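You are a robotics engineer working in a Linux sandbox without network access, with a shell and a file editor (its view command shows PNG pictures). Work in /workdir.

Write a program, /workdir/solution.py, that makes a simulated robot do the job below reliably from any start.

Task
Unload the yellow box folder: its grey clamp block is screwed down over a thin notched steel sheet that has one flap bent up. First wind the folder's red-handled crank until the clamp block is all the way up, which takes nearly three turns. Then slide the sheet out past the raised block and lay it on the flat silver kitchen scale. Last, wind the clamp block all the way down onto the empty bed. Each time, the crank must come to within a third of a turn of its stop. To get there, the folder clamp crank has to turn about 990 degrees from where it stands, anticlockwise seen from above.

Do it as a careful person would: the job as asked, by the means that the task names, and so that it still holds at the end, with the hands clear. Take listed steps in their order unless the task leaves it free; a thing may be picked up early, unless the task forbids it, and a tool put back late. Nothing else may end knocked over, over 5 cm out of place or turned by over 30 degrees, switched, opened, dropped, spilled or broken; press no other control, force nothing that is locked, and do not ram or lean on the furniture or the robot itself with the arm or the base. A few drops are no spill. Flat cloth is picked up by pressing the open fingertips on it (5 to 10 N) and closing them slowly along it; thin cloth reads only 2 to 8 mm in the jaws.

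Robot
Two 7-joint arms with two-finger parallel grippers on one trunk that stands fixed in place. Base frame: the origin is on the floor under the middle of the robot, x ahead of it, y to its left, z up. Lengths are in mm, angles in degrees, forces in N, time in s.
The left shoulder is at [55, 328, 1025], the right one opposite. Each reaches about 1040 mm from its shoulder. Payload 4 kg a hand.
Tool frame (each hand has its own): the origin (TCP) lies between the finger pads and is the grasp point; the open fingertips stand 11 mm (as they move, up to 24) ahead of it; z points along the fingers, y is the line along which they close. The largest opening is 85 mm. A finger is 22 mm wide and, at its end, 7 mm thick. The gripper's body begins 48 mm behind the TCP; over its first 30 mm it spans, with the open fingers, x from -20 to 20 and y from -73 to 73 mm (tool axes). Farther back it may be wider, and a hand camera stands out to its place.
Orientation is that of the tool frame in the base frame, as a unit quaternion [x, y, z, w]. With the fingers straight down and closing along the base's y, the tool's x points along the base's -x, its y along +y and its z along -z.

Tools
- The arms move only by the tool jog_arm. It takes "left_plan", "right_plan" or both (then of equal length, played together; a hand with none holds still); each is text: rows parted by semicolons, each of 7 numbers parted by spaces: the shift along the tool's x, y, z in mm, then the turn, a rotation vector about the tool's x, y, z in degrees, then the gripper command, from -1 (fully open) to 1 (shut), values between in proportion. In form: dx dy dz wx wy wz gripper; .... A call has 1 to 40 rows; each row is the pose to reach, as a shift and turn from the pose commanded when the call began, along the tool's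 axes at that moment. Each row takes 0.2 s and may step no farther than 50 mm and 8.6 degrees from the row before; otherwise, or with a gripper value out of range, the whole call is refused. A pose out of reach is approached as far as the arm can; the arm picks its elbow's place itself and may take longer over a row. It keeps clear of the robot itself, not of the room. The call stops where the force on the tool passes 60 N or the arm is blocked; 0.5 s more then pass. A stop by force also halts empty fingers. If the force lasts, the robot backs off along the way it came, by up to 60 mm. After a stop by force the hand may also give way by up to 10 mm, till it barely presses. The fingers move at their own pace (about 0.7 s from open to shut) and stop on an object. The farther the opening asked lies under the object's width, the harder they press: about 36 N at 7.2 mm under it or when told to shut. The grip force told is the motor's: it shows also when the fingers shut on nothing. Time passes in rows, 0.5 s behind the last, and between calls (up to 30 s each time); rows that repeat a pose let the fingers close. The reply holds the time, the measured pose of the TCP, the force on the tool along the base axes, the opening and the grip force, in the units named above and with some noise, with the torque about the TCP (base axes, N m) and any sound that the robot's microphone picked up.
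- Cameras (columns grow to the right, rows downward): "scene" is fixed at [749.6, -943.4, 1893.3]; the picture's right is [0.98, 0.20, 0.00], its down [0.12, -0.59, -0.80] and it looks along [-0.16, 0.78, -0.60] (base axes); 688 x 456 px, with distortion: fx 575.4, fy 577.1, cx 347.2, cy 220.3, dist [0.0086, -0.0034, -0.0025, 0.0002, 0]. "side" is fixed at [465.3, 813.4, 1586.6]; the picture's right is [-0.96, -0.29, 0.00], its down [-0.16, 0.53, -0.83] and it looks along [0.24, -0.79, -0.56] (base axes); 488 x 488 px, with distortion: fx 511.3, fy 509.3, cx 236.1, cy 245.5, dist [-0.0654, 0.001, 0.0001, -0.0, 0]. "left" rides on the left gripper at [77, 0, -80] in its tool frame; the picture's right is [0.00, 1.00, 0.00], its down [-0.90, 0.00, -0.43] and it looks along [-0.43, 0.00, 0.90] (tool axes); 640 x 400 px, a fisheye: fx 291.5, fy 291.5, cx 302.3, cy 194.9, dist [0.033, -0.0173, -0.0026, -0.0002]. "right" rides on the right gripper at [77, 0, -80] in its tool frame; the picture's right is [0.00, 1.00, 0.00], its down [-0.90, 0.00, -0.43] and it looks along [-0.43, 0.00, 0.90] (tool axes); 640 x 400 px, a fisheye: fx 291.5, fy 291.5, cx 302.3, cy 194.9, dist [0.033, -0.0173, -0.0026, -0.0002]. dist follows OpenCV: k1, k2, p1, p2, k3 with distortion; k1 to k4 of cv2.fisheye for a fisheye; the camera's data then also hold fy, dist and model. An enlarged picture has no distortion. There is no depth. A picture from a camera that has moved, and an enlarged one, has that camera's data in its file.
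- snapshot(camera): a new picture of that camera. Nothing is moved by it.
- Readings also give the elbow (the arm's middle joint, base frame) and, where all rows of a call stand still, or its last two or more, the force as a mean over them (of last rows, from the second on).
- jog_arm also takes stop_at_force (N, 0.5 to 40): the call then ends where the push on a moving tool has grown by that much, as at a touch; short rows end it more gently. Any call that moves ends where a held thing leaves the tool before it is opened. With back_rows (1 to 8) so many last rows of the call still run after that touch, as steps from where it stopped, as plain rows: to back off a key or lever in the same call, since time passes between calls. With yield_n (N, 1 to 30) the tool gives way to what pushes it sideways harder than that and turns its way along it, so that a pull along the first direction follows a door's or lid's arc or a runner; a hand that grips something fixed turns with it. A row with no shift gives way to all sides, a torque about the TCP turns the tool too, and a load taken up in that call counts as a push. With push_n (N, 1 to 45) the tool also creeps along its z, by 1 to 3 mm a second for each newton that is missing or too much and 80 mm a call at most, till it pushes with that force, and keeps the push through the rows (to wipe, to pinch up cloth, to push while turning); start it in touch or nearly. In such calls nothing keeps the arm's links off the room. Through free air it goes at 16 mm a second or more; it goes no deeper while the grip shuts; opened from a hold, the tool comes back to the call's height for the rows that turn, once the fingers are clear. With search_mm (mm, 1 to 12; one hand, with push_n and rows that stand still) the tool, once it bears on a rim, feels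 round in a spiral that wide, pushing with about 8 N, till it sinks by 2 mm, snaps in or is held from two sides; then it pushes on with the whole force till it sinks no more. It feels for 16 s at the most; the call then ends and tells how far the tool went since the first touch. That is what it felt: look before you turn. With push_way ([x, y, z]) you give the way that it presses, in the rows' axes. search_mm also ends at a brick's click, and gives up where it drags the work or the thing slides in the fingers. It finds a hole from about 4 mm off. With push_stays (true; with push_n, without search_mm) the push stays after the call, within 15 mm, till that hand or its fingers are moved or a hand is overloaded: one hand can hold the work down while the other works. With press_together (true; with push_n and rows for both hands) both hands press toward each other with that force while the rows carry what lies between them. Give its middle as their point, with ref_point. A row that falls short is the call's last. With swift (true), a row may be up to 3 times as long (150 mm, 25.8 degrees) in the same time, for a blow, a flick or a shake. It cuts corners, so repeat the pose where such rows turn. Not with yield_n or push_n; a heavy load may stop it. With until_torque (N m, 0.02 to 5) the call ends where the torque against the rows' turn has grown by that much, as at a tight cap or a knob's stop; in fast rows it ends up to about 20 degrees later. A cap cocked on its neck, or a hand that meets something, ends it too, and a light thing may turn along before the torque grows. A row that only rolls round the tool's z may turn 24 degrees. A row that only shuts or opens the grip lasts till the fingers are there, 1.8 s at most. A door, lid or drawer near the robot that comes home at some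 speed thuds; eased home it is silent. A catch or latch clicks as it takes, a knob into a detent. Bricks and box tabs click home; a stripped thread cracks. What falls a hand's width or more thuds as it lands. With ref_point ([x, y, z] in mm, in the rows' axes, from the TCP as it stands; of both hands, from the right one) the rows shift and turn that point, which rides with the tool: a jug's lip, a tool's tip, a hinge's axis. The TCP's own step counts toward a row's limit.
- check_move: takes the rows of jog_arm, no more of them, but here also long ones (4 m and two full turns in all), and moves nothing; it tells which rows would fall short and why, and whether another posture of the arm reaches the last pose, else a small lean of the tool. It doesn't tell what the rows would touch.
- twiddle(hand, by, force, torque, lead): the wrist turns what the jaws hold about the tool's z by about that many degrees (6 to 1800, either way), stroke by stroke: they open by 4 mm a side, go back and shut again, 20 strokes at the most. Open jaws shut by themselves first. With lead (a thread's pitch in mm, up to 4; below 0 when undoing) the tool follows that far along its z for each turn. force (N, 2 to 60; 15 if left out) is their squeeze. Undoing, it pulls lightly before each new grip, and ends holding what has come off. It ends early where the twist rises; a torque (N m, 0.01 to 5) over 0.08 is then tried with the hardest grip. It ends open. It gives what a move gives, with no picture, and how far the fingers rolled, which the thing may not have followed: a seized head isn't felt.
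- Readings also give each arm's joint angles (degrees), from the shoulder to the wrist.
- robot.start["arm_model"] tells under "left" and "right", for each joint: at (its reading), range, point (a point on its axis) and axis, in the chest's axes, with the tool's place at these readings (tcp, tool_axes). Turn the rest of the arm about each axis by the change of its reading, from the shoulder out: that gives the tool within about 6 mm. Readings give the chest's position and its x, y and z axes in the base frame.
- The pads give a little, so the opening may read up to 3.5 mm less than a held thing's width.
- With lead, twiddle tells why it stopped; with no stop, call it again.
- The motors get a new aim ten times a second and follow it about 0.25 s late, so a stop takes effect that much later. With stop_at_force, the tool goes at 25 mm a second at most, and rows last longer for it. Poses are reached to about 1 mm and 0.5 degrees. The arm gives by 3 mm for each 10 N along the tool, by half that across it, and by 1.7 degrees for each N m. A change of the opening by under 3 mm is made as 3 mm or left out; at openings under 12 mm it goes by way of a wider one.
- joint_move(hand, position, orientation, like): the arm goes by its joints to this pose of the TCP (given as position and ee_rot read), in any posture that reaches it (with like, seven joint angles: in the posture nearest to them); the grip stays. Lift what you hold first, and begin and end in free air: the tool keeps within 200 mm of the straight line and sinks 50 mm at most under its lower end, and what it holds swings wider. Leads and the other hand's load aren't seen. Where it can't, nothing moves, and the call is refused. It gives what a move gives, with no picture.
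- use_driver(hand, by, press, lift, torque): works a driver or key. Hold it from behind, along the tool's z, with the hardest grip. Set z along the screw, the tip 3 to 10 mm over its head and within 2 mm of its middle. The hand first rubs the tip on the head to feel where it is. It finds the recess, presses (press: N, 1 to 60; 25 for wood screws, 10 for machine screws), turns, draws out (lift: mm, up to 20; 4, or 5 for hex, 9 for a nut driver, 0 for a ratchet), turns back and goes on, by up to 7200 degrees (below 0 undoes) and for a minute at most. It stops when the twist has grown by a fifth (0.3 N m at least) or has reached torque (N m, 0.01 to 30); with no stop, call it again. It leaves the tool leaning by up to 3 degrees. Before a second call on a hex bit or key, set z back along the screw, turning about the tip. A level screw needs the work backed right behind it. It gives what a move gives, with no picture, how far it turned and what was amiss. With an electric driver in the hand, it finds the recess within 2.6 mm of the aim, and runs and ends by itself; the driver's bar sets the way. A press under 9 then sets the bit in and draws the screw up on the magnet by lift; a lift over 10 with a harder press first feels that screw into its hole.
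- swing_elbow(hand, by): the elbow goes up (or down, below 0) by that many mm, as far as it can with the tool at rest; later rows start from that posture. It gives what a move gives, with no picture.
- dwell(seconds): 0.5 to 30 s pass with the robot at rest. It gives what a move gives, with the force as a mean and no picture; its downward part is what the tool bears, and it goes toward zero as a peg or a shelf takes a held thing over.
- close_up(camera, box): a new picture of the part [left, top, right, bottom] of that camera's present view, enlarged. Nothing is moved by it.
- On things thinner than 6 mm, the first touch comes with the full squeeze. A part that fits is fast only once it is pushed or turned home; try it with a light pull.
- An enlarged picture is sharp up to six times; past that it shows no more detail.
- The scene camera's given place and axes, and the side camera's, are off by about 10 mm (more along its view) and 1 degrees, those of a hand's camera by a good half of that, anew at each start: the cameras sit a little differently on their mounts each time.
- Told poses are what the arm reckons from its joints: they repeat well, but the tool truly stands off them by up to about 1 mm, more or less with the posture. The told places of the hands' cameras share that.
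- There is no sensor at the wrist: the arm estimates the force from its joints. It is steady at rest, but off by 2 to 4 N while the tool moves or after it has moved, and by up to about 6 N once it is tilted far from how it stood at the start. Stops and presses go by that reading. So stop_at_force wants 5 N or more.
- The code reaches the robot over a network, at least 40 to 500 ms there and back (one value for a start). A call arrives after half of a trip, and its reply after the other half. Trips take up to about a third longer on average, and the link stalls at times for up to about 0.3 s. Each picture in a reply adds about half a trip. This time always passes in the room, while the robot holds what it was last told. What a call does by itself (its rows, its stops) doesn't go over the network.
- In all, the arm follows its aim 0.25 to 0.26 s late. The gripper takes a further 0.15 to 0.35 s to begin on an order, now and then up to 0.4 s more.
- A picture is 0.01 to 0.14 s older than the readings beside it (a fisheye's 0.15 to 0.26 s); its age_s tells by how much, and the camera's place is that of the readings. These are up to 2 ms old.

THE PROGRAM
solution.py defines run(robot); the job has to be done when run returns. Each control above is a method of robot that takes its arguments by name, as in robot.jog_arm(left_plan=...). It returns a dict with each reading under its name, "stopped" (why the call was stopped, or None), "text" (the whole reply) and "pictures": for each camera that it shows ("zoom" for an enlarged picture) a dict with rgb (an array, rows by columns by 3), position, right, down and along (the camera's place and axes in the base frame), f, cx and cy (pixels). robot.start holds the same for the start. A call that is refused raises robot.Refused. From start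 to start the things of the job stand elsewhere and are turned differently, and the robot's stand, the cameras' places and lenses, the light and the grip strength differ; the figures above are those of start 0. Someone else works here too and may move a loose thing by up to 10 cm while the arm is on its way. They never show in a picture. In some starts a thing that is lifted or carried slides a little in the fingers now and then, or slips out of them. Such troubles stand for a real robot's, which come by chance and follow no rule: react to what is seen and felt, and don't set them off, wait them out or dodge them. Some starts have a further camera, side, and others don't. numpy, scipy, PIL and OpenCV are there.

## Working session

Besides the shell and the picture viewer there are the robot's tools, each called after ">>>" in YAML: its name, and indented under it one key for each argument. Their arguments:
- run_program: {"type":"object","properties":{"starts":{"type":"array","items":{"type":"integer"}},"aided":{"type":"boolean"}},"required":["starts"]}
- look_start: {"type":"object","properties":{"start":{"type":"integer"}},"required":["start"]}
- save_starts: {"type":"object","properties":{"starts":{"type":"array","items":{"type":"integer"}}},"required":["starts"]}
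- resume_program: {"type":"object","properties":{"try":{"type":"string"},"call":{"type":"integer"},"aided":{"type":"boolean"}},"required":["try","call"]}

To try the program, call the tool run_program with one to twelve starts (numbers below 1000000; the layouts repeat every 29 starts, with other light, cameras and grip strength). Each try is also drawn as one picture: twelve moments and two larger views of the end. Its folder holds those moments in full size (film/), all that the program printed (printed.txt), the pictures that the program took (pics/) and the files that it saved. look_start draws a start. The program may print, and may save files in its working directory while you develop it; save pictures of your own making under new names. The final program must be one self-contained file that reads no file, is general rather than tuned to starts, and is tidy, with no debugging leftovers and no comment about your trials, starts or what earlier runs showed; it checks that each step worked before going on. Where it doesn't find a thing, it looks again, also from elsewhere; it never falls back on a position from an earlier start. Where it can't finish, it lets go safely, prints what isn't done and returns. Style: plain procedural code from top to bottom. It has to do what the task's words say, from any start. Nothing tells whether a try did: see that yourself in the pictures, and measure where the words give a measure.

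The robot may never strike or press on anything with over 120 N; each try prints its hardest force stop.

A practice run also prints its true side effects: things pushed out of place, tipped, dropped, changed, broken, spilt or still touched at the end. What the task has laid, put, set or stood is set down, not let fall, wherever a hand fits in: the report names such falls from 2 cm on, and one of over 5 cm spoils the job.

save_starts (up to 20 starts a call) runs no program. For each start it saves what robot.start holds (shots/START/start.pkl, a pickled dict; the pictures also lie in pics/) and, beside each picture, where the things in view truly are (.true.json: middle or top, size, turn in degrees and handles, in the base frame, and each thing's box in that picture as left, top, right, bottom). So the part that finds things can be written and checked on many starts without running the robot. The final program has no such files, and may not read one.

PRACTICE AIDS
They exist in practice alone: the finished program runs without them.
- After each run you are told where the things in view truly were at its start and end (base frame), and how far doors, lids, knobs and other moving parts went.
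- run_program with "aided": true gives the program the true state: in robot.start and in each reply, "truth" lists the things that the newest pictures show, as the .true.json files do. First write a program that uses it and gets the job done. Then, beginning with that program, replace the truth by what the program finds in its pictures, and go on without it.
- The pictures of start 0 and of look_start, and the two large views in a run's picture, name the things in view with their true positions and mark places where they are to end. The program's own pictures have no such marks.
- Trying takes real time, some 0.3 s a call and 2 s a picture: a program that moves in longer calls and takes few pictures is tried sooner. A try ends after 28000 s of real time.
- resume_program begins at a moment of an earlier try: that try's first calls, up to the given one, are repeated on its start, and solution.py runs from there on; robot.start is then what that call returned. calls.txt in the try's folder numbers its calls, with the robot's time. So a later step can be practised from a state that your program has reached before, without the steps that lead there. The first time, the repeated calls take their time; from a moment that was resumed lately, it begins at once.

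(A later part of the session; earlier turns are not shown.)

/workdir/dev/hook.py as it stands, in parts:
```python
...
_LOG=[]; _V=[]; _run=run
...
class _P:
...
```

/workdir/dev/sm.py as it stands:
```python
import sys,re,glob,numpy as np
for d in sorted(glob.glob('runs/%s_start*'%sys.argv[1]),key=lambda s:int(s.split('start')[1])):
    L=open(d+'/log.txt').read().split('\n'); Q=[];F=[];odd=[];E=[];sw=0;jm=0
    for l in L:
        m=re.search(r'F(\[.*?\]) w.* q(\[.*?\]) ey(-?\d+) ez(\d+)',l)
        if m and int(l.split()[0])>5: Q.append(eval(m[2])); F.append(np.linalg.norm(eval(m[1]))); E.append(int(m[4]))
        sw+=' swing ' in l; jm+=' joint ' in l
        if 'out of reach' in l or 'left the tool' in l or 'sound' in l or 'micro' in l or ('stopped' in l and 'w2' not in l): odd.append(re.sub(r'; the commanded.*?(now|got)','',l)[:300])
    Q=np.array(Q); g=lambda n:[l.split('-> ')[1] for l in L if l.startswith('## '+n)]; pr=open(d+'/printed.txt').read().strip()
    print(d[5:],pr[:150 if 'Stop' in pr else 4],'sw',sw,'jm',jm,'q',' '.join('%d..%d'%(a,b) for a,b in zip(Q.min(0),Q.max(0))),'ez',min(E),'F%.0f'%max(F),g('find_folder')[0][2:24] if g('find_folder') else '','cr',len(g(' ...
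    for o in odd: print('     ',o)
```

>>> run_program:
  starts: [443,437,455,451,454,440,441,456]
  aided: true

```text
start 443: the program ran to its end; ended at 222 s after 94 calls; force stops 0; side effects: none; picture: runs/019_start443/film.png
truly, at the start (base frame, mm): folder clamp crank middle [719.0, 130.0, 1141.0], turned to 90.0 degrees (shut 0.0, open 1080.0); notched steel blank middle [630.0, 130.0, 961.0], turned 90.0 degrees; kitchen scale middle [660.0, -330.0, 869.0], turned 0.0 degrees; end flap middle [630.0, 220.0, 984.0], turned to 90.0 degrees (shut 0.0, open 90.0); long flap middle [552.0, 130.0, 961.0], turned to 0.0 degrees (shut 0.0, open 90.0); folder apron lever middle [540.0, 130.0, 942.0], turned to -0.0 degrees (shut 0.0, open 93.0); folder clamp finger middle [678.0, 130.0, 989.0], slid to 2.0 (shut 0.0, open 24.0); long flap middle [709.0, 130.0, 962.0], turned to 3.2 degrees (shut 0.0, open 90.0); kitchen scale tare button middle [715.0, -416.0, 879.0], slid to -0.0 (shut 0.0, open 2.0); end flap middle [630.0, 17.0, 961.0], turned to 1.0 degrees (shut 0.0, open 90.0)
truly, at the end (base frame, mm): folder clamp crank middle [682.0, 93.0, 1139.0], turned to 0.0 degrees (shut 0.0, open 1080.0); notched steel blank middle [639.0, -319.0, 878.0], turned 55.0 degrees; kitchen scale middle [660.0, -330.0, 869.0], turned 0.0 degrees; long flap middle [574.0, -274.0, 878.0], turned to -0.0 degrees (shut 0.0, open 90.0); end flap middle [574.0, -412.0, 879.0], turned to 1.0 degrees (shut 0.0, open 90.0); end flap middle [690.0, -245.0, 902.0], turned to 89.8 degrees (shut 0.0, open 90.0); folder apron lever middle [540.0, 130.0, 942.0], turned to -0.0 degrees (shut 0.0, open 93.0); folder clamp finger middle [678.0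, 130.0, 987.0], slid to 0.0 (shut 0.0, open 24.0); long flap middle [703.0, -363.0, 880.0], turned to 3.2 degrees (shut 0.0, open 90.0); kitchen scale tare button middle [715.0, -416.0, 879.0], slid to -0.0 (shut 0.0, open 2.0)
truly, parts that move: folder clamp crank turns from 0 (shut) to 1080 (open) degrees: 90 at the start, -0 to 1080 on the way, 0 at the end; end flap turns from 0 (shut) to 90 (open) degrees: 90 at the start, 90 to 90 on the way, 90 at the end; long flap turns from 0 (shut) to 90 (open) degrees: 0 at the start, 0 to 0 on the way, -0 at the end; folder apron lever turns from 0 (shut) to 93 (open) degrees: -0 at the start, -0 to -0 on the way, -0 at the end; folder clamp finger slides from 0 (shut) to 24 (open) mm: 2 at the start, -0 to 24 on the way, 0 at the end; long flap turns from 0 (shut) to 90 (open) degrees: 3.2 at the start, 3.2 to 3.2 on the way, 3.2 at the end; kitchen scale tare button slides from 0 (shut) to 2 (open) mm: -0 at the start, -0 to -0 on the way, -0 at the end; end flap turns from 0 (shut) to 90 (open) degrees: 1 at the start, 1 to 1 on the way, 1 at the end
Done: the sheet lies on the scale and the clamp block is down on the empty bed.

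start 437: the program ran to its end; ended at 193 s after 92 calls; force stops 0; side effects: none; picture: runs/019_start437/film.png
truly, at the start (base frame, mm): folder clamp crank middle [719.0, 180.0, 1141.0], turned to 90.0 degrees (shut 0.0, open 1080.0); notched steel blank middle [630.0, 180.0, 961.0], turned 90.0 degrees; kitchen scale middle [660.0, -280.0, 869.0], turned 0.0 degrees; end flap middle [630.0, 270.0, 984.0], turned to 90.0 degrees (shut 0.0, open 90.0); long flap middle [552.0, 180.0, 961.0], turned to 0.0 degrees (shut 0.0, open 90.0); folder apron lever middle [540.0, 180.0, 942.0], turned to -0.0 degrees (shut 0.0, open 93.0); folder clamp finger middle [678.0, 180.0, 989.0], slid to 2.0 (shut 0.0, open 24.0); long flap middle [709.0, 180.0, 962.0], turned to 3.2 degrees (shut 0.0, open 90.0); end flap middle [630.0, 67.0, 961.0], turned to 1.0 degrees (shut 0.0, open 90.0); kitchen scale tare button middle [715.0, -366.0, 879.0], slid to -0.0 (shut 0.0, open 2.0)
truly, at the end (base frame, mm): folder clamp crank middle [682.0, 143.0, 1139.0], turned to 0.0 degrees (shut 0.0, open 1080.0); notched steel blank middle [638.0, -270.0, 878.0], turned 55.0 degrees; kitchen scale middle [660.0, -280.0, 869.0], turned 0.0 degrees; end flap middle [574.0, -363.0, 879.0], turned to 1.0 degrees (shut 0.0, open 90.0); long flap middle [574.0, -225.0, 878.0], turned to -0.0 degrees (shut 0.0, open 90.0); folder apron lever middle [540.0, 180.0, 942.0], turned to -0.0 degrees (shut 0.0, open 93.0); folder clamp finger middle [678.0, 180.0, 987.0], slid to -0.0 (shut 0.0, open 24.0); end flap middle [689.0, -195.0, 902.0], turned to 89.8 degrees (shut 0.0, open 90.0); long flap middle [703.0, -314.0, 880.0], turned to 3.2 degrees (shut 0.0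, open 90.0); kitchen scale tare button middle [715.0, -366.0, 879.0], slid to -0.0 (shut 0.0, open 2.0)
truly, parts that move: folder clamp crank turns from 0 (shut) to 1080 (open) degrees: 90 at the start, -0 to 1080 on the way, 0 at the end; end flap turns from 0 (shut) to 90 (open) degrees: 90 at the start, 90 to 90 on the way, 90 at the end; long flap turns from 0 (shut) to 90 (open) degrees: 0 at the start, 0 to 0 on the way, -0 at the end; folder apron lever turns from 0 (shut) to 93 (open) degrees: -0 at the start, -0 to -0 on the way, -0 at the end; folder clamp finger slides from 0 (shut) to 24 (open) mm: 2 at the start, -0 to 24 on the way, -0 at the end; long flap turns from 0 (shut) to 90 (open) degrees: 3.2 at the start, 3.2 to 3.2 on the way, 3.2 at the end; end flap turns from 0 (shut) to 90 (open) degrees: 1 at the start, 1 to 1 on the way, 1 at the end; kitchen scale tare button slides from 0 (shut) to 2 (open) mm: -0 at the start, -0 to -0 on the way, -0 at the end
Done: the sheet lies on the scale and the clamp block is down on the empty bed.

start 455: the program ran to its end; ended at 193 s after 94 calls; force stops 0; side effects: none; picture: runs/019_start455/film.png
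truly, at the start (base frame, mm): folder clamp crank middle [769.0, 130.0, 1141.0], turned to 90.0 degrees (shut 0.0, open 1080.0); notched steel blank middle [680.0, 130.0, 961.0], turned 90.0 degrees; kitchen scale middle [710.0, -330.0, 869.0], turned 0.0 degrees; long flap middle [602.0, 130.0, 961.0], turned to 0.0 degrees (shut 0.0, open 90.0); folder apron lever middle [590.0, 130.0, 942.0], turned to -0.0 degrees (shut 0.0, open 93.0); end flap middle [680.0, 220.0, 984.0], turned to 90.0 degrees (shut 0.0, open 90.0); folder clamp finger middle [728.0, 130.0, 989.0], slid to 2.0 (shut 0.0, open 24.0)
truly, at the end (base frame, mm): folder clamp crank middle [732.0, 93.0, 1139.0], turned to 0.0 degrees (shut 0.0, open 1080.0); notched steel blank middle [690.0, -320.0, 879.0], turned 56.0 degrees; kitchen scale middle [710.0, -330.0, 869.0], turned 0.0 degrees; long flap middle [625.0, -276.0, 878.0], turned to -0.0 degrees (shut 0.0, open 90.0); end flap middle [626.0, -414.0, 879.0], turned to 1.0 degrees (shut 0.0, open 90.0); folder apron lever middle [590.0, 130.0, 942.0], turned to -0.0 degrees (shut 0.0, open 93.0); folder clamp finger middle [728.0, 130.0, 987.0], slid to 0.0 (shut 0.0, open 24.0); end flap middle [741.0, -245.0, 902.0], turned to 89.8 degrees (shut 0.0, open 90.0)
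truly, parts that move: folder clamp crank turns from 0 (shut) to 1080 (open) degrees: 90 at the start, 0 to 1079.8 on the way, 0 at the end; long flap turns from 0 (shut) to 90 (open) degrees: 0 at the start, 0 to 0 on the way, -0 at the end; folder apron lever turns from 0 (shut) to 93 (open) degrees: -0 at the start, -0 to -0 on the way, -0 at the end; end flap turns from 0 (shut) to 90 (open) degrees: 90 at the start, 90 to 90 on the way, 90 at the end; folder clamp finger slides from 0 (shut) to 24 (open) mm: 2 at the start, 0 to 24 on the way, 0 at the end; end flap turns from 0 (shut) to 90 (open) degrees: 90 at the start, 90 to 90 on the way, 90 at the end; end flap turns from 0 (shut) to 90 (open) degrees: 1 at the start, 1 to 1 on the way, 1 at the end; long flap turns from 0 (shut) to 90 (open) degrees: 0 at the start, 0 to 0 on the way, -0 at the end
Done: the sheet lies on the scale and the clamp block is down on the empty bed.

start 451: the program ran to its end; ended at 204 s after 92 calls; force stops 0; side effects: none; picture: runs/019_start451/film.png
truly, at the start (base frame, mm): folder clamp crank middle [769.0, 180.0, 1141.0], turned to 90.0 degrees (shut 0.0, open 1080.0); notched steel blank middle [680.0, 180.0, 961.0], turned 90.0 degrees; kitchen scale middle [710.0, -280.0, 869.0], turned 0.0 degrees; long flap middle [602.0, 180.0, 961.0], turned to 0.0 degrees (shut 0.0, open 90.0); folder apron lever middle [590.0, 180.0, 942.0], turned to -0.0 degrees (shut 0.0, open 93.0); end flap middle [680.0, 270.0, 984.0], turned to 90.0 degrees (shut 0.0, open 90.0); folder clamp finger middle [728.0, 180.0, 989.0], slid to 2.0 (shut 0.0, open 24.0); end flap middle [680.0, 67.0, 961.0], turned to 1.0 degrees (shut 0.0, open 90.0);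 long flap middle [759.0, 180.0, 962.0], turned to 3.2 degrees (shut 0.0, open 90.0)
truly, at the end (base frame, mm): folder clamp crank middle [732.0, 143.0, 1139.0], turned to 0.0 degrees (shut 0.0, open 1080.0); notched steel blank middle [693.0, -270.0, 878.0], turned 55.0 degrees; kitchen scale middle [710.0, -280.0, 869.0], turned 0.0 degrees; end flap middle [628.0, -363.0, 879.0], turned to 1.0 degrees (shut 0.0, open 90.0); long flap middle [628.0, -225.0, 878.0], turned to -0.0 degrees (shut 0.0, open 90.0); folder apron lever middle [590.0, 180.0, 942.0], turned to -0.0 degrees (shut 0.0, open 93.0); folder clamp finger middle [728.0, 180.0, 987.0], slid to 0.0 (shut 0.0, open 24.0)
truly, parts that move: folder clamp crank turns from 0 (shut) to 1080 (open) degrees: 90 at the start, -0 to 1079.9 on the way, 0 at the end; long flap turns from 0 (shut) to 90 (open) degrees: 0 at the start, 0 to 0 on the way, -0 at the end; folder apron lever turns from 0 (shut) to 93 (open) degrees: -0 at the start, -0 to -0 on the way, -0 at the end; end flap turns from 0 (shut) to 90 (open) degrees: 90 at the start, 90 to 90 on the way, 90 at the end; folder clamp finger slides from 0 (shut) to 24 (open) mm: 2 at the start, -0 to 24 on the way, 0 at the end; end flap turns from 0 (shut) to 90 (open) degrees: 1 at the start, 1 to 1 on the way, 1 at the end; long flap turns from 0 (shut) to 90 (open) degrees: 3.2 at the start, 3.2 to 3.2 on the way, 3.2 at the end; end flap turns from 0 (shut) to 90 (open) degrees: 90 at the start, 1 to 90 on the way, 1 at the end
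Done: the sheet lies on the scale and the clamp block is down on the empty bed.

start 454: the program ran to its end; ended at 184 s after 91 calls; force stops 0; side effects: none; picture: runs/019_start454/film.png
truly, at the start (base frame, mm): folder clamp crank middle [769.0, 230.0, 1141.0], turned to 90.0 degrees (shut 0.0, open 1080.0); notched steel blank middle [680.0, 230.0, 961.0], turned 90.0 degrees; kitchen scale middle [710.0, -230.0, 869.0], turned 0.0 degrees; long flap middle [602.0, 230.0, 961.0], turned to 0.0 degrees (shut 0.0, open 90.0); folder apron lever middle [590.0, 230.0, 942.0], turned to -0.0 degrees (shut 0.0, open 93.0); end flap middle [680.0, 320.0, 984.0], turned to 90.0 degrees (shut 0.0, open 90.0); folder clamp finger middle [728.0, 230.0, 989.0], slid to 2.0 (shut 0.0, open 24.0); end flap middle [680.0, 117.0, 961.0], turned to 1.0 degrees (shut 0.0, open 90.0); long flap middle [759.0, 230.0, 962.0], turned to 3.2 degrees (shut 0.0, open 90.0)
truly, at the end (base frame, mm): folder clamp crank middle [732.0, 193.0, 1139.0], turned to 0.4 degrees (shut 0.0, open 1080.0); notched steel blank middle [696.0, -216.0, 878.0], turned 55.0 degrees; kitchen scale middle [710.0, -230.0, 869.0], turned 0.0 degrees; end flap middle [631.0, -309.0, 879.0], turned to 1.0 degrees (shut 0.0, open 90.0); long flap middle [631.0, -171.0, 878.0], turned to -0.0 degrees (shut 0.0, open 90.0); folder apron lever middle [590.0, 230.0, 942.0], turned to -0.0 degrees (shut 0.0, open 93.0); folder clamp finger middle [728.0, 230.0, 987.0], slid to 0.0 (shut 0.0, open 24.0)
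truly, parts that move: folder clamp crank turns from 0 (shut) to 1080 (open) degrees: 90 at the start, 0.3 to 1080 on the way, 0.4 at the end; long flap turns from 0 (shut) to 90 (open) degrees: 0 at the start, 0 to 0 on the way, -0 at the end; folder apron lever turns from 0 (shut) to 93 (open) degrees: -0 at the start, -0 to -0 on the way, -0 at the end; end flap turns from 0 (shut) to 90 (open) degrees: 90 at the start, 90 to 90 on the way, 90 at the end; folder clamp finger slides from 0 (shut) to 24 (open) mm: 2 at the start, 0 to 24 on the way, 0 at the end; end flap turns from 0 (shut) to 90 (open) degrees: 1 at the start, 1 to 1 on the way, 1 at the end; long flap turns from 0 (shut) to 90 (open) degrees: 3.2 at the start, 3.2 to 3.2 on the way, 3.2 at the end; end flap turns from 0 (shut) to 90 (open) degrees: 90 at the start, 1 to 90 on the way, 1 at the end
Done: the sheet lies on the scale and the clamp block is down on the empty bed.

start 440: the program ran to its end; ended at 204 s after 91 calls; force stops 0; side effects: none; picture: runs/019_start440/film.png
truly, at the start (base frame, mm): folder clamp crank middle [819.0, 180.0, 1141.0], turned to 90.0 degrees (shut 0.0, open 1080.0); notched steel blank middle [730.0, 180.0, 961.0], turned 90.0 degrees; kitchen scale middle [760.0, -280.0, 869.0], turned 0.0 degrees; long flap middle [652.0, 180.0, 961.0], turned to 0.0 degrees (shut 0.0, open 90.0); folder apron lever middle [640.0, 180.0, 942.0], turned to -0.0 degrees (shut 0.0, open 93.0); end flap middle [730.0, 270.0, 984.0], turned to 90.0 degrees (shut 0.0, open 90.0)
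truly, at the end (base frame, mm): folder clamp crank middle [782.0, 143.0, 1139.0], turned to 0.2 degrees (shut 0.0, open 1080.0); notched steel blank middle [739.0, -268.0, 878.0], turned 55.0 degrees; kitchen scale middle [760.0, -280.0, 869.0], turned 0.0 degrees; end flap middle [674.0, -361.0, 879.0], turned to 1.0 degrees (shut 0.0, open 90.0); folder apron lever middle [640.0, 180.0, 942.0], turned to -0.0 degrees (shut 0.0, open 93.0); folder clamp finger middle [778.0, 180.0, 987.0], slid to 0.0 (shut 0.0, open 24.0); long flap middle [675.0, -223.0, 878.0], turned to -0.0 degrees (shut 0.0, open 90.0)
truly, parts that move: folder clamp crank turns from 0 (shut) to 1080 (open) degrees: 90 at the start, -0 to 1079.9 on the way, 0.2 at the end; long flap turns from 0 (shut) to 90 (open) degrees: 0 at the start, 0 to 0 on the way, -0 at the end; folder apron lever turns from 0 (shut) to 93 (open) degrees: -0 at the start, -0 to -0 on the way, -0 at the end; end flap turns from 0 (shut) to 90 (open) degrees: 90 at the start, 1 to 90 on the way, 1 at the end; end flap turns from 0 (shut) to 90 (open) degrees: 90 at the start, 90 to 90 on the way, 90 at the end; end flap turns from 0 (shut) to 90 (open) degrees: 1 at the start, 1 to 1 on the way, 1 at the end; folder clamp finger slides from 0 (shut) to 24 (open) mm: 2 at the start, -0 to 24 on the way, 0 at the end; long flap turns from 0 (shut) to 90 (open) degrees: 0 at the start, 0 to 0 on the way, -0 at the end
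Done: the sheet lies on the scale and the clamp block is down on the empty bed.

start 441: the program ran to its end; ended at 206 s after 89 calls; force stops 0; side effects: none; picture: runs/019_start441/film.png
truly, at the start (base frame, mm): folder clamp crank middle [819.0, 230.0, 1141.0], turned to 90.0 degrees (shut 0.0, open 1080.0); notched steel blank middle [730.0, 230.0, 961.0], turned 90.0 degrees; kitchen scale middle [760.0, -230.0, 869.0], turned 0.0 degrees; long flap middle [652.0, 230.0, 961.0], turned to 0.0 degrees (shut 0.0, open 90.0); folder apron lever middle [640.0, 230.0, 942.0], turned to -0.0 degrees (shut 0.0, open 93.0); end flap middle [730.0, 320.0, 984.0], turned to 90.0 degrees (shut 0.0, open 90.0); folder clamp finger middle [778.0, 230.0, 989.0], slid to 2.0 (shut 0.0, open 24.0)
truly, at the end (base frame, mm): folder clamp crank middle [782.0, 193.0, 1139.0], turned to 0.0 degrees (shut 0.0, open 1080.0); notched steel blank middle [741.0, -216.0, 878.0], turned 55.0 degrees; kitchen scale middle [760.0, -230.0, 869.0], turned 0.0 degrees; end flap middle [676.0, -309.0, 879.0], turned to 1.0 degrees (shut 0.0, open 90.0); folder apron lever middle [640.0, 230.0, 942.0], turned to -0.0 degrees (shut 0.0, open 93.0); folder clamp finger middle [778.0, 230.0, 987.0], slid to 0.0 (shut 0.0, open 24.0); long flap middle [676.0, -171.0, 878.0], turned to -0.0 degrees (shut 0.0, open 90.0)
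truly, parts that move: folder clamp crank turns from 0 (shut) to 1080 (open) degrees: 90 at the start, 0 to 1079.8 on the way, 0 at the end; long flap turns from 0 (shut) to 90 (open) degrees: 0 at the start, 0 to 0 on the way, -0 at the end; folder apron lever turns from 0 (shut) to 93 (open) degrees: -0 at the start, -0 to -0 on the way, -0 at the end; end flap turns from 0 (shut) to 90 (open) degrees: 90 at the start, 1 to 90 on the way, 1 at the end; folder clamp finger slides from 0 (shut) to 24 (open) mm: 2 at the start, 0 to 24 on the way, 0 at the end; end flap turns from 0 (shut) to 90 (open) degrees: 1 at the start, 1 to 1 on the way, 1 at the end; end flap turns from 0 (shut) to 90 (open) degrees: 90 at the start, 90 to 90 on the way, 90 at the end; long flap turns from 0 (shut) to 90 (open) degrees: 0 at the start, 0 to 0 on the way, -0 at the end
Done: the sheet lies on the scale and the clamp block is down on the empty bed.

start 456: the program ran to its end; ended at 199 s after 89 calls; force stops 0; side effects: none; picture: runs/019_start456/film.png
truly, at the start (base frame, mm): folder clamp crank middle [819.0, 280.0, 1141.0], turned to 90.0 degrees (shut 0.0, open 1080.0); notched steel blank middle [730.0, 280.0, 961.0], turned 90.0 degrees; kitchen scale middle [760.0, -180.0, 869.0], turned 0.0 degrees; long flap middle [652.0, 280.0, 961.0], turned to 0.0 degrees (shut 0.0, open 90.0); folder apron lever middle [640.0, 280.0, 942.0], turned to -0.0 degrees (shut 0.0, open 93.0); end flap middle [730.0, 370.0, 984.0], turned to 90.0 degrees (shut 0.0, open 90.0); folder clamp finger middle [778.0, 280.0, 989.0], slid to 2.0 (shut 0.0, open 24.0); end flap middle [730.0, 167.0, 961.0], turned to 1.0 degrees (shut 0.0, open 90.0);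 long flap middle [809.0, 280.0, 962.0], turned to 3.2 degrees (shut 0.0, open 90.0)
truly, at the end (base frame, mm): folder clamp crank middle [782.0, 243.0, 1139.0], turned to 0.0 degrees (shut 0.0, open 1080.0); notched steel blank middle [739.0, -173.0, 878.0], turned 55.0 degrees; kitchen scale middle [760.0, -180.0, 869.0], turned 0.0 degrees; end flap middle [675.0, -266.0, 879.0], turned to 1.0 degrees (shut 0.0, open 90.0); folder apron lever middle [640.0, 280.0, 942.0], turned to -0.0 degrees (shut 0.0, open 93.0); folder clamp finger middle [778.0, 280.0, 987.0], slid to 0.0 (shut 0.0, open 24.0); long flap middle [675.0, -128.0, 878.0], turned to -0.0 degrees (shut 0.0, open 90.0)
truly, parts that move: folder clamp crank turns from 0 (shut) to 1080 (open) degrees: 90 at the start, -0 to 1080 on the way, 0 at the end; long flap turns from 0 (shut) to 90 (open) degrees: 0 at the start, 0 to 0 on the way, -0 at the end; folder apron lever turns from 0 (shut) to 93 (open) degrees: -0 at the start, -0 to -0 on the way, -0 at the end; end flap turns from 0 (shut) to 90 (open) degrees: 90 at the start, 90 to 90 on the way, 90 at the end; folder clamp finger slides from 0 (shut) to 24 (open) mm: 2 at the start, -0 to 24 on the way, 0 at the end; end flap turns from 0 (shut) to 90 (open) degrees: 1 at the start, 1 to 1 on the way, 1 at the end; long flap turns from 0 (shut) to 90 (open) degrees: 3.2 at the start, 3.2 to 3.2 on the way, 3.2 at the end; long flap turns from 0 (shut) to 90 (open) degrees: 0 at the start, 0 to 0 on the way, -0 at the end
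Done: the sheet lies on the scale and the clamp block is down on the empty bed.
```

```bash
cd /workdir && python dev/sm.py 019; python dev/sl.py 019; cat dev/sl.py
```

```text
019_start437 Done sw 6 jm 2 q -85..17 -1..75 -137..-82 58..139 59..115 52..117 -149..-13 ez 1139 F9 [681.7, 178.1, 960.4]  cr 4
      8 swing t22 p[484.4, 178.5, 1341.8] F[-1.6, 0.8, 3.1] w85.1/0.1 q[-23, 38, -134, 84, 93, 115, -70] ey444 ez1361  ['left hand out of reach, approached as far as the arm can: row 1'] now90.0 sheet[630.0, 180.0, 961.0] y90.0 t0
      17 swing t36 p[481.5, 178.2, 1340.3] F[-2.7, 0.5, 3.4] w85.1/0.0 q[-22, 39, -135, 85, 94, 117, -70] ey441 ez1356  ['left hand out of reach, approached as far as the arm can: row 1'] now90.0 sheet[630.0, 180.0, 961.0] y90.0 t0
      38 swing t86 p[481.5, 177.8, 1340.2] F[-2.7, 0.0, 2.5] w84.9/0.0 q[-21, 39, -134, 85, 94, 117, -70] ey438 ez1357  ['left hand out of reach, approached as far as the arm can: row 1'] now1080.0 sheet[630.0, 180.0, 960.0] y90.0 t0
      69 swing t140 p[481.5, 177.9, 1340.1] F[0.6, -0.1, 3.1] w85.1/0.0 q[-21, 39, -134, 85, 94, 117, -70] ey439 ez1356  ['left hand out of reach, approached as far as the arm can: row 1'] now1080.0 sheet[638.0, -270.0, 878.0] y55.0 t0
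019_start440 Done sw 5 jm 2 q -74..15 23..82 -130..-90 47..125 68..116 49..107 -138..-6 ez 1090 F12 [783.3, 181.9, 959.0]  cr 4
019_start441 Done sw 3 jm 2 q -78..7 24..81 -129..-88 49..126 67..117 52..105 -140..-3 ez 1100 F10 [782.6, 228.8, 961.9]  cr 4
019_start443 Done sw 7 jm 3 q -81..26 12..75 -134..-37 58..136 44..113 48..117 -154..-18 ez 1141 F11 [681.7, 129.7, 959.9]  cr 4
      8 swing t23 p[488.6, 129.6, 1333.9] F[-1.1, -1.2, -1.1] w85.2/0.0 q[-11, 38, -126, 82, 97, 116, -73] ey395 ez1360  ['left hand out of reach, approached as far as the arm can: row 1'] now90.0 sheet[630.0, 130.0, 961.0] y90.0 t0
      19 swing t48 p[481.7, 130.4, 1340.8] F[-0.4, -2.4, -1.8] w85.2/0.2 q[-13, 36, -126, 81, 94, 115, -72] ey400 ez1369  ['left hand out of reach, approached as far as the arm can: row 1'] now90.0 sheet[630.0, 130.0, 961.0] y90.0 t0
      40 swing t102 p[481.6, 129.0, 1339.7] F[-1.4, -1.5, 0.1] w85.2/0.0 q[-13, 36, -126, 81, 95, 115, -73] ey399 ez1368  ['left hand out of reach, approached as far as the arm can: row 1'] now1080.0 sheet[630.0, 130.0, 960.0] y90.0 t0
      71 swing t163 p[482.8, 129.9, 1339.6] F[-0.7, -2.1, -2.3] w84.8/0.1 q[-12, 37, -127, 81, 96, 117, -72] ey395 ez1364  ['left hand out of reach, approached as far as the arm can: row 1'] now1080.0 sheet[639.0, -319.0, 878.0] y55.0 t0
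      93 swing t221 p[481.8, 130.3, 1339.8] F[-0.9, -0.8, -0.7] w85.2/0.1 q[-12, 37, -127, 81, 96, 116, -73] ey398 ez1365  ['left hand out of reach, approached as far as the arm can: row 1'] now0.0 sheet[639.0, -319.0, 878.0] y55.0 t0
019_start451 Done sw 6 jm 2 q -80..14 17..80 -134..-87 58..133 62..115 52..118 -144..-12 ez 1106 F14 [730.5, 179.6, 959.3]  cr 4
019_start454 Done sw 5 jm 2 q -81..5 24..79 -138..-88 58..133 65..116 57..112 -142..-4 ez 1108 F10 [732.6, 231.5, 959.8]  cr 4
019_start455 Done sw 7 jm 3 q -77..22 14..78 -128..-37 54..130 44..115 45..118 -143..-15 ez 1118 F8 [731.4, 130.2, 960.3]  cr 4
019_start456 Done sw 3 jm 2 q -79..1 28..82 -135..-92 52..126 67..115 57..103 -135..2 ez 1086 F15 [779.8, 278.0, 961.0]  cr 4
019_start437 25,-31/t0 25,-32/t1 25,-32/t0 26,-32/t0 25,-32/t0 25,-33/t1 26,-32/t1 26,-32/t1 25,-32/t0 26,-32/t1
019_start440 25,-30/t0 25,-31/t0 26,-30/t0 25,-30/t0 26,-30/t0 26,-31/t1 26,-31/t1 25,-31/t1 25,-31/t0 26,-31/t1
019_start441 25,-33/t0 25,-34/t1 25,-33/t0 24,-33/t0 26,-33/t1 25,-34/t1 25,-35/t1 25,-34/t1 24,-35/t1 26,-34/t1
019_start443 26,-29/t0 26,-31/t1 27,-30/t0 26,-29/t0 28,-30/t1 27,-30/t1 27,-31/t1 27,-31/t1 26,-31/t1 26,-31/t1
019_start451 28,-30/t0 28,-31/t0 28,-30/t0 28,-30/t0 28,-30/t0 29,-31/t0 28,-30/t0 28,-31/t0 28,-31/t0 28,-30/t1
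019_start454 25,-30/t0 26,-31/t0 26,-31/t1 25,-31/t0 26,-30/t0 27,-31/t1 25,-30/t0 26,-31/t0 25,-31/t0 27,-31/t1
019_start455 28,-30/t0 27,-31/t0 28,-31/t0 28,-32/t1 29,-30/t1 28,-32/t1 28,-31/t1 29,-31/t1 28,-31/t1 28,-31/t1
019_start456 26,-31/t0 27,-32/t0 26,-31/t0 26,-31/t0 28,-32/t1 27,-32/t1 27,-31/t1 26,-32/t0 26,-32/t0 27,-32/t0
import sys,re,glob,numpy as np
# slides of the sheet in the fingers, from the truth
for d in sorted(glob.glob('runs/%s_start*'%sys.argv[1]),key=lambda s:int(s.split('start')[1])):
    out=[]
    for l in open(d+'/log.txt'):
        m=re.search(r'p(\[.*?\]) F(\[.*?\]) w([\d.]+)/([\d.]+).* sheet(\[.*?\]) y([-\d.]+) t([-\d.]+)',l)
        if m and float(m[3])<3 and float(m[4])>5:
            r=np.array(eval(m[5]))-eval(m[1]); a=np.radians(float(m[6])-90); c,s=np.cos(a),np.sin(a)
            out.append('%.0f,%.0f/t%s'%(c*r[0]+s*r[1],r[2],m[7]))
    print(d[5:],' '.join(out))
```

```bash
cd /workdir && cat > dev/drop.py <<'EOF'

# ======== artificial drops (practice only)
_D={'n':0,'done':False}
def _tamper(r,name,k):
    if name!='jog_arm' or _D['done']: return k
    import inspect
    names=[f.function for f in inspect.stack()]
    if 'carry' not in names or 'let_go' in names: return k
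    _D['n']+=1
    s=[x for x in r.start['truth'] if x['name']=='notched steel blank'][0]['centre']
    key=(int(round((s[1]-130)/50))+5*int(round((s[0]-630)/50)))
    n,frac=_DROPS[key]
    if _D['n']!=n: return k
    rows=[row.split() for row in k['left_plan'].split(';')]
    cut=max(1,int(len(rows)*frac)); rows=rows[:cut]
    last=rows[-1][:6]
    rows+= [last+['0.8']]*6
    k2=dict(k,left_plan=';'.join(' '.join(x) for x in rows[-40:])); k2.pop('stop_at_force',None)
    rr=r.jog_arm(**k2); _D['done']=True
    _LOG.append('!!!! dropped in carry %d at %.2f: %s'%(n,frac,rr['stopped']))
    print('artificial drop',n,frac)
    return dict(left_plan=';'.join(['0 0 0 0 0 0 1']*4))
_P.tamper=_tamper
# key = row (py) + 5 * column (px)
_DROPS={0:(2,0.5),1:(3,1.0),2:(4,0.3),3:(4,0.65),4:(4,1.0),5:(5,1.0),6:(6,1.0),7:(7,1.0),9:(2,1.0),11:(4,0.5),12:(4,0.8),13:(7,0.5),15:(4,1.0),18:(3,1.0)}
EOF
cat dev/p1.py dev/p2.py dev/hook.py dev/drop.py > solution.py
```

```text
(no output)
```

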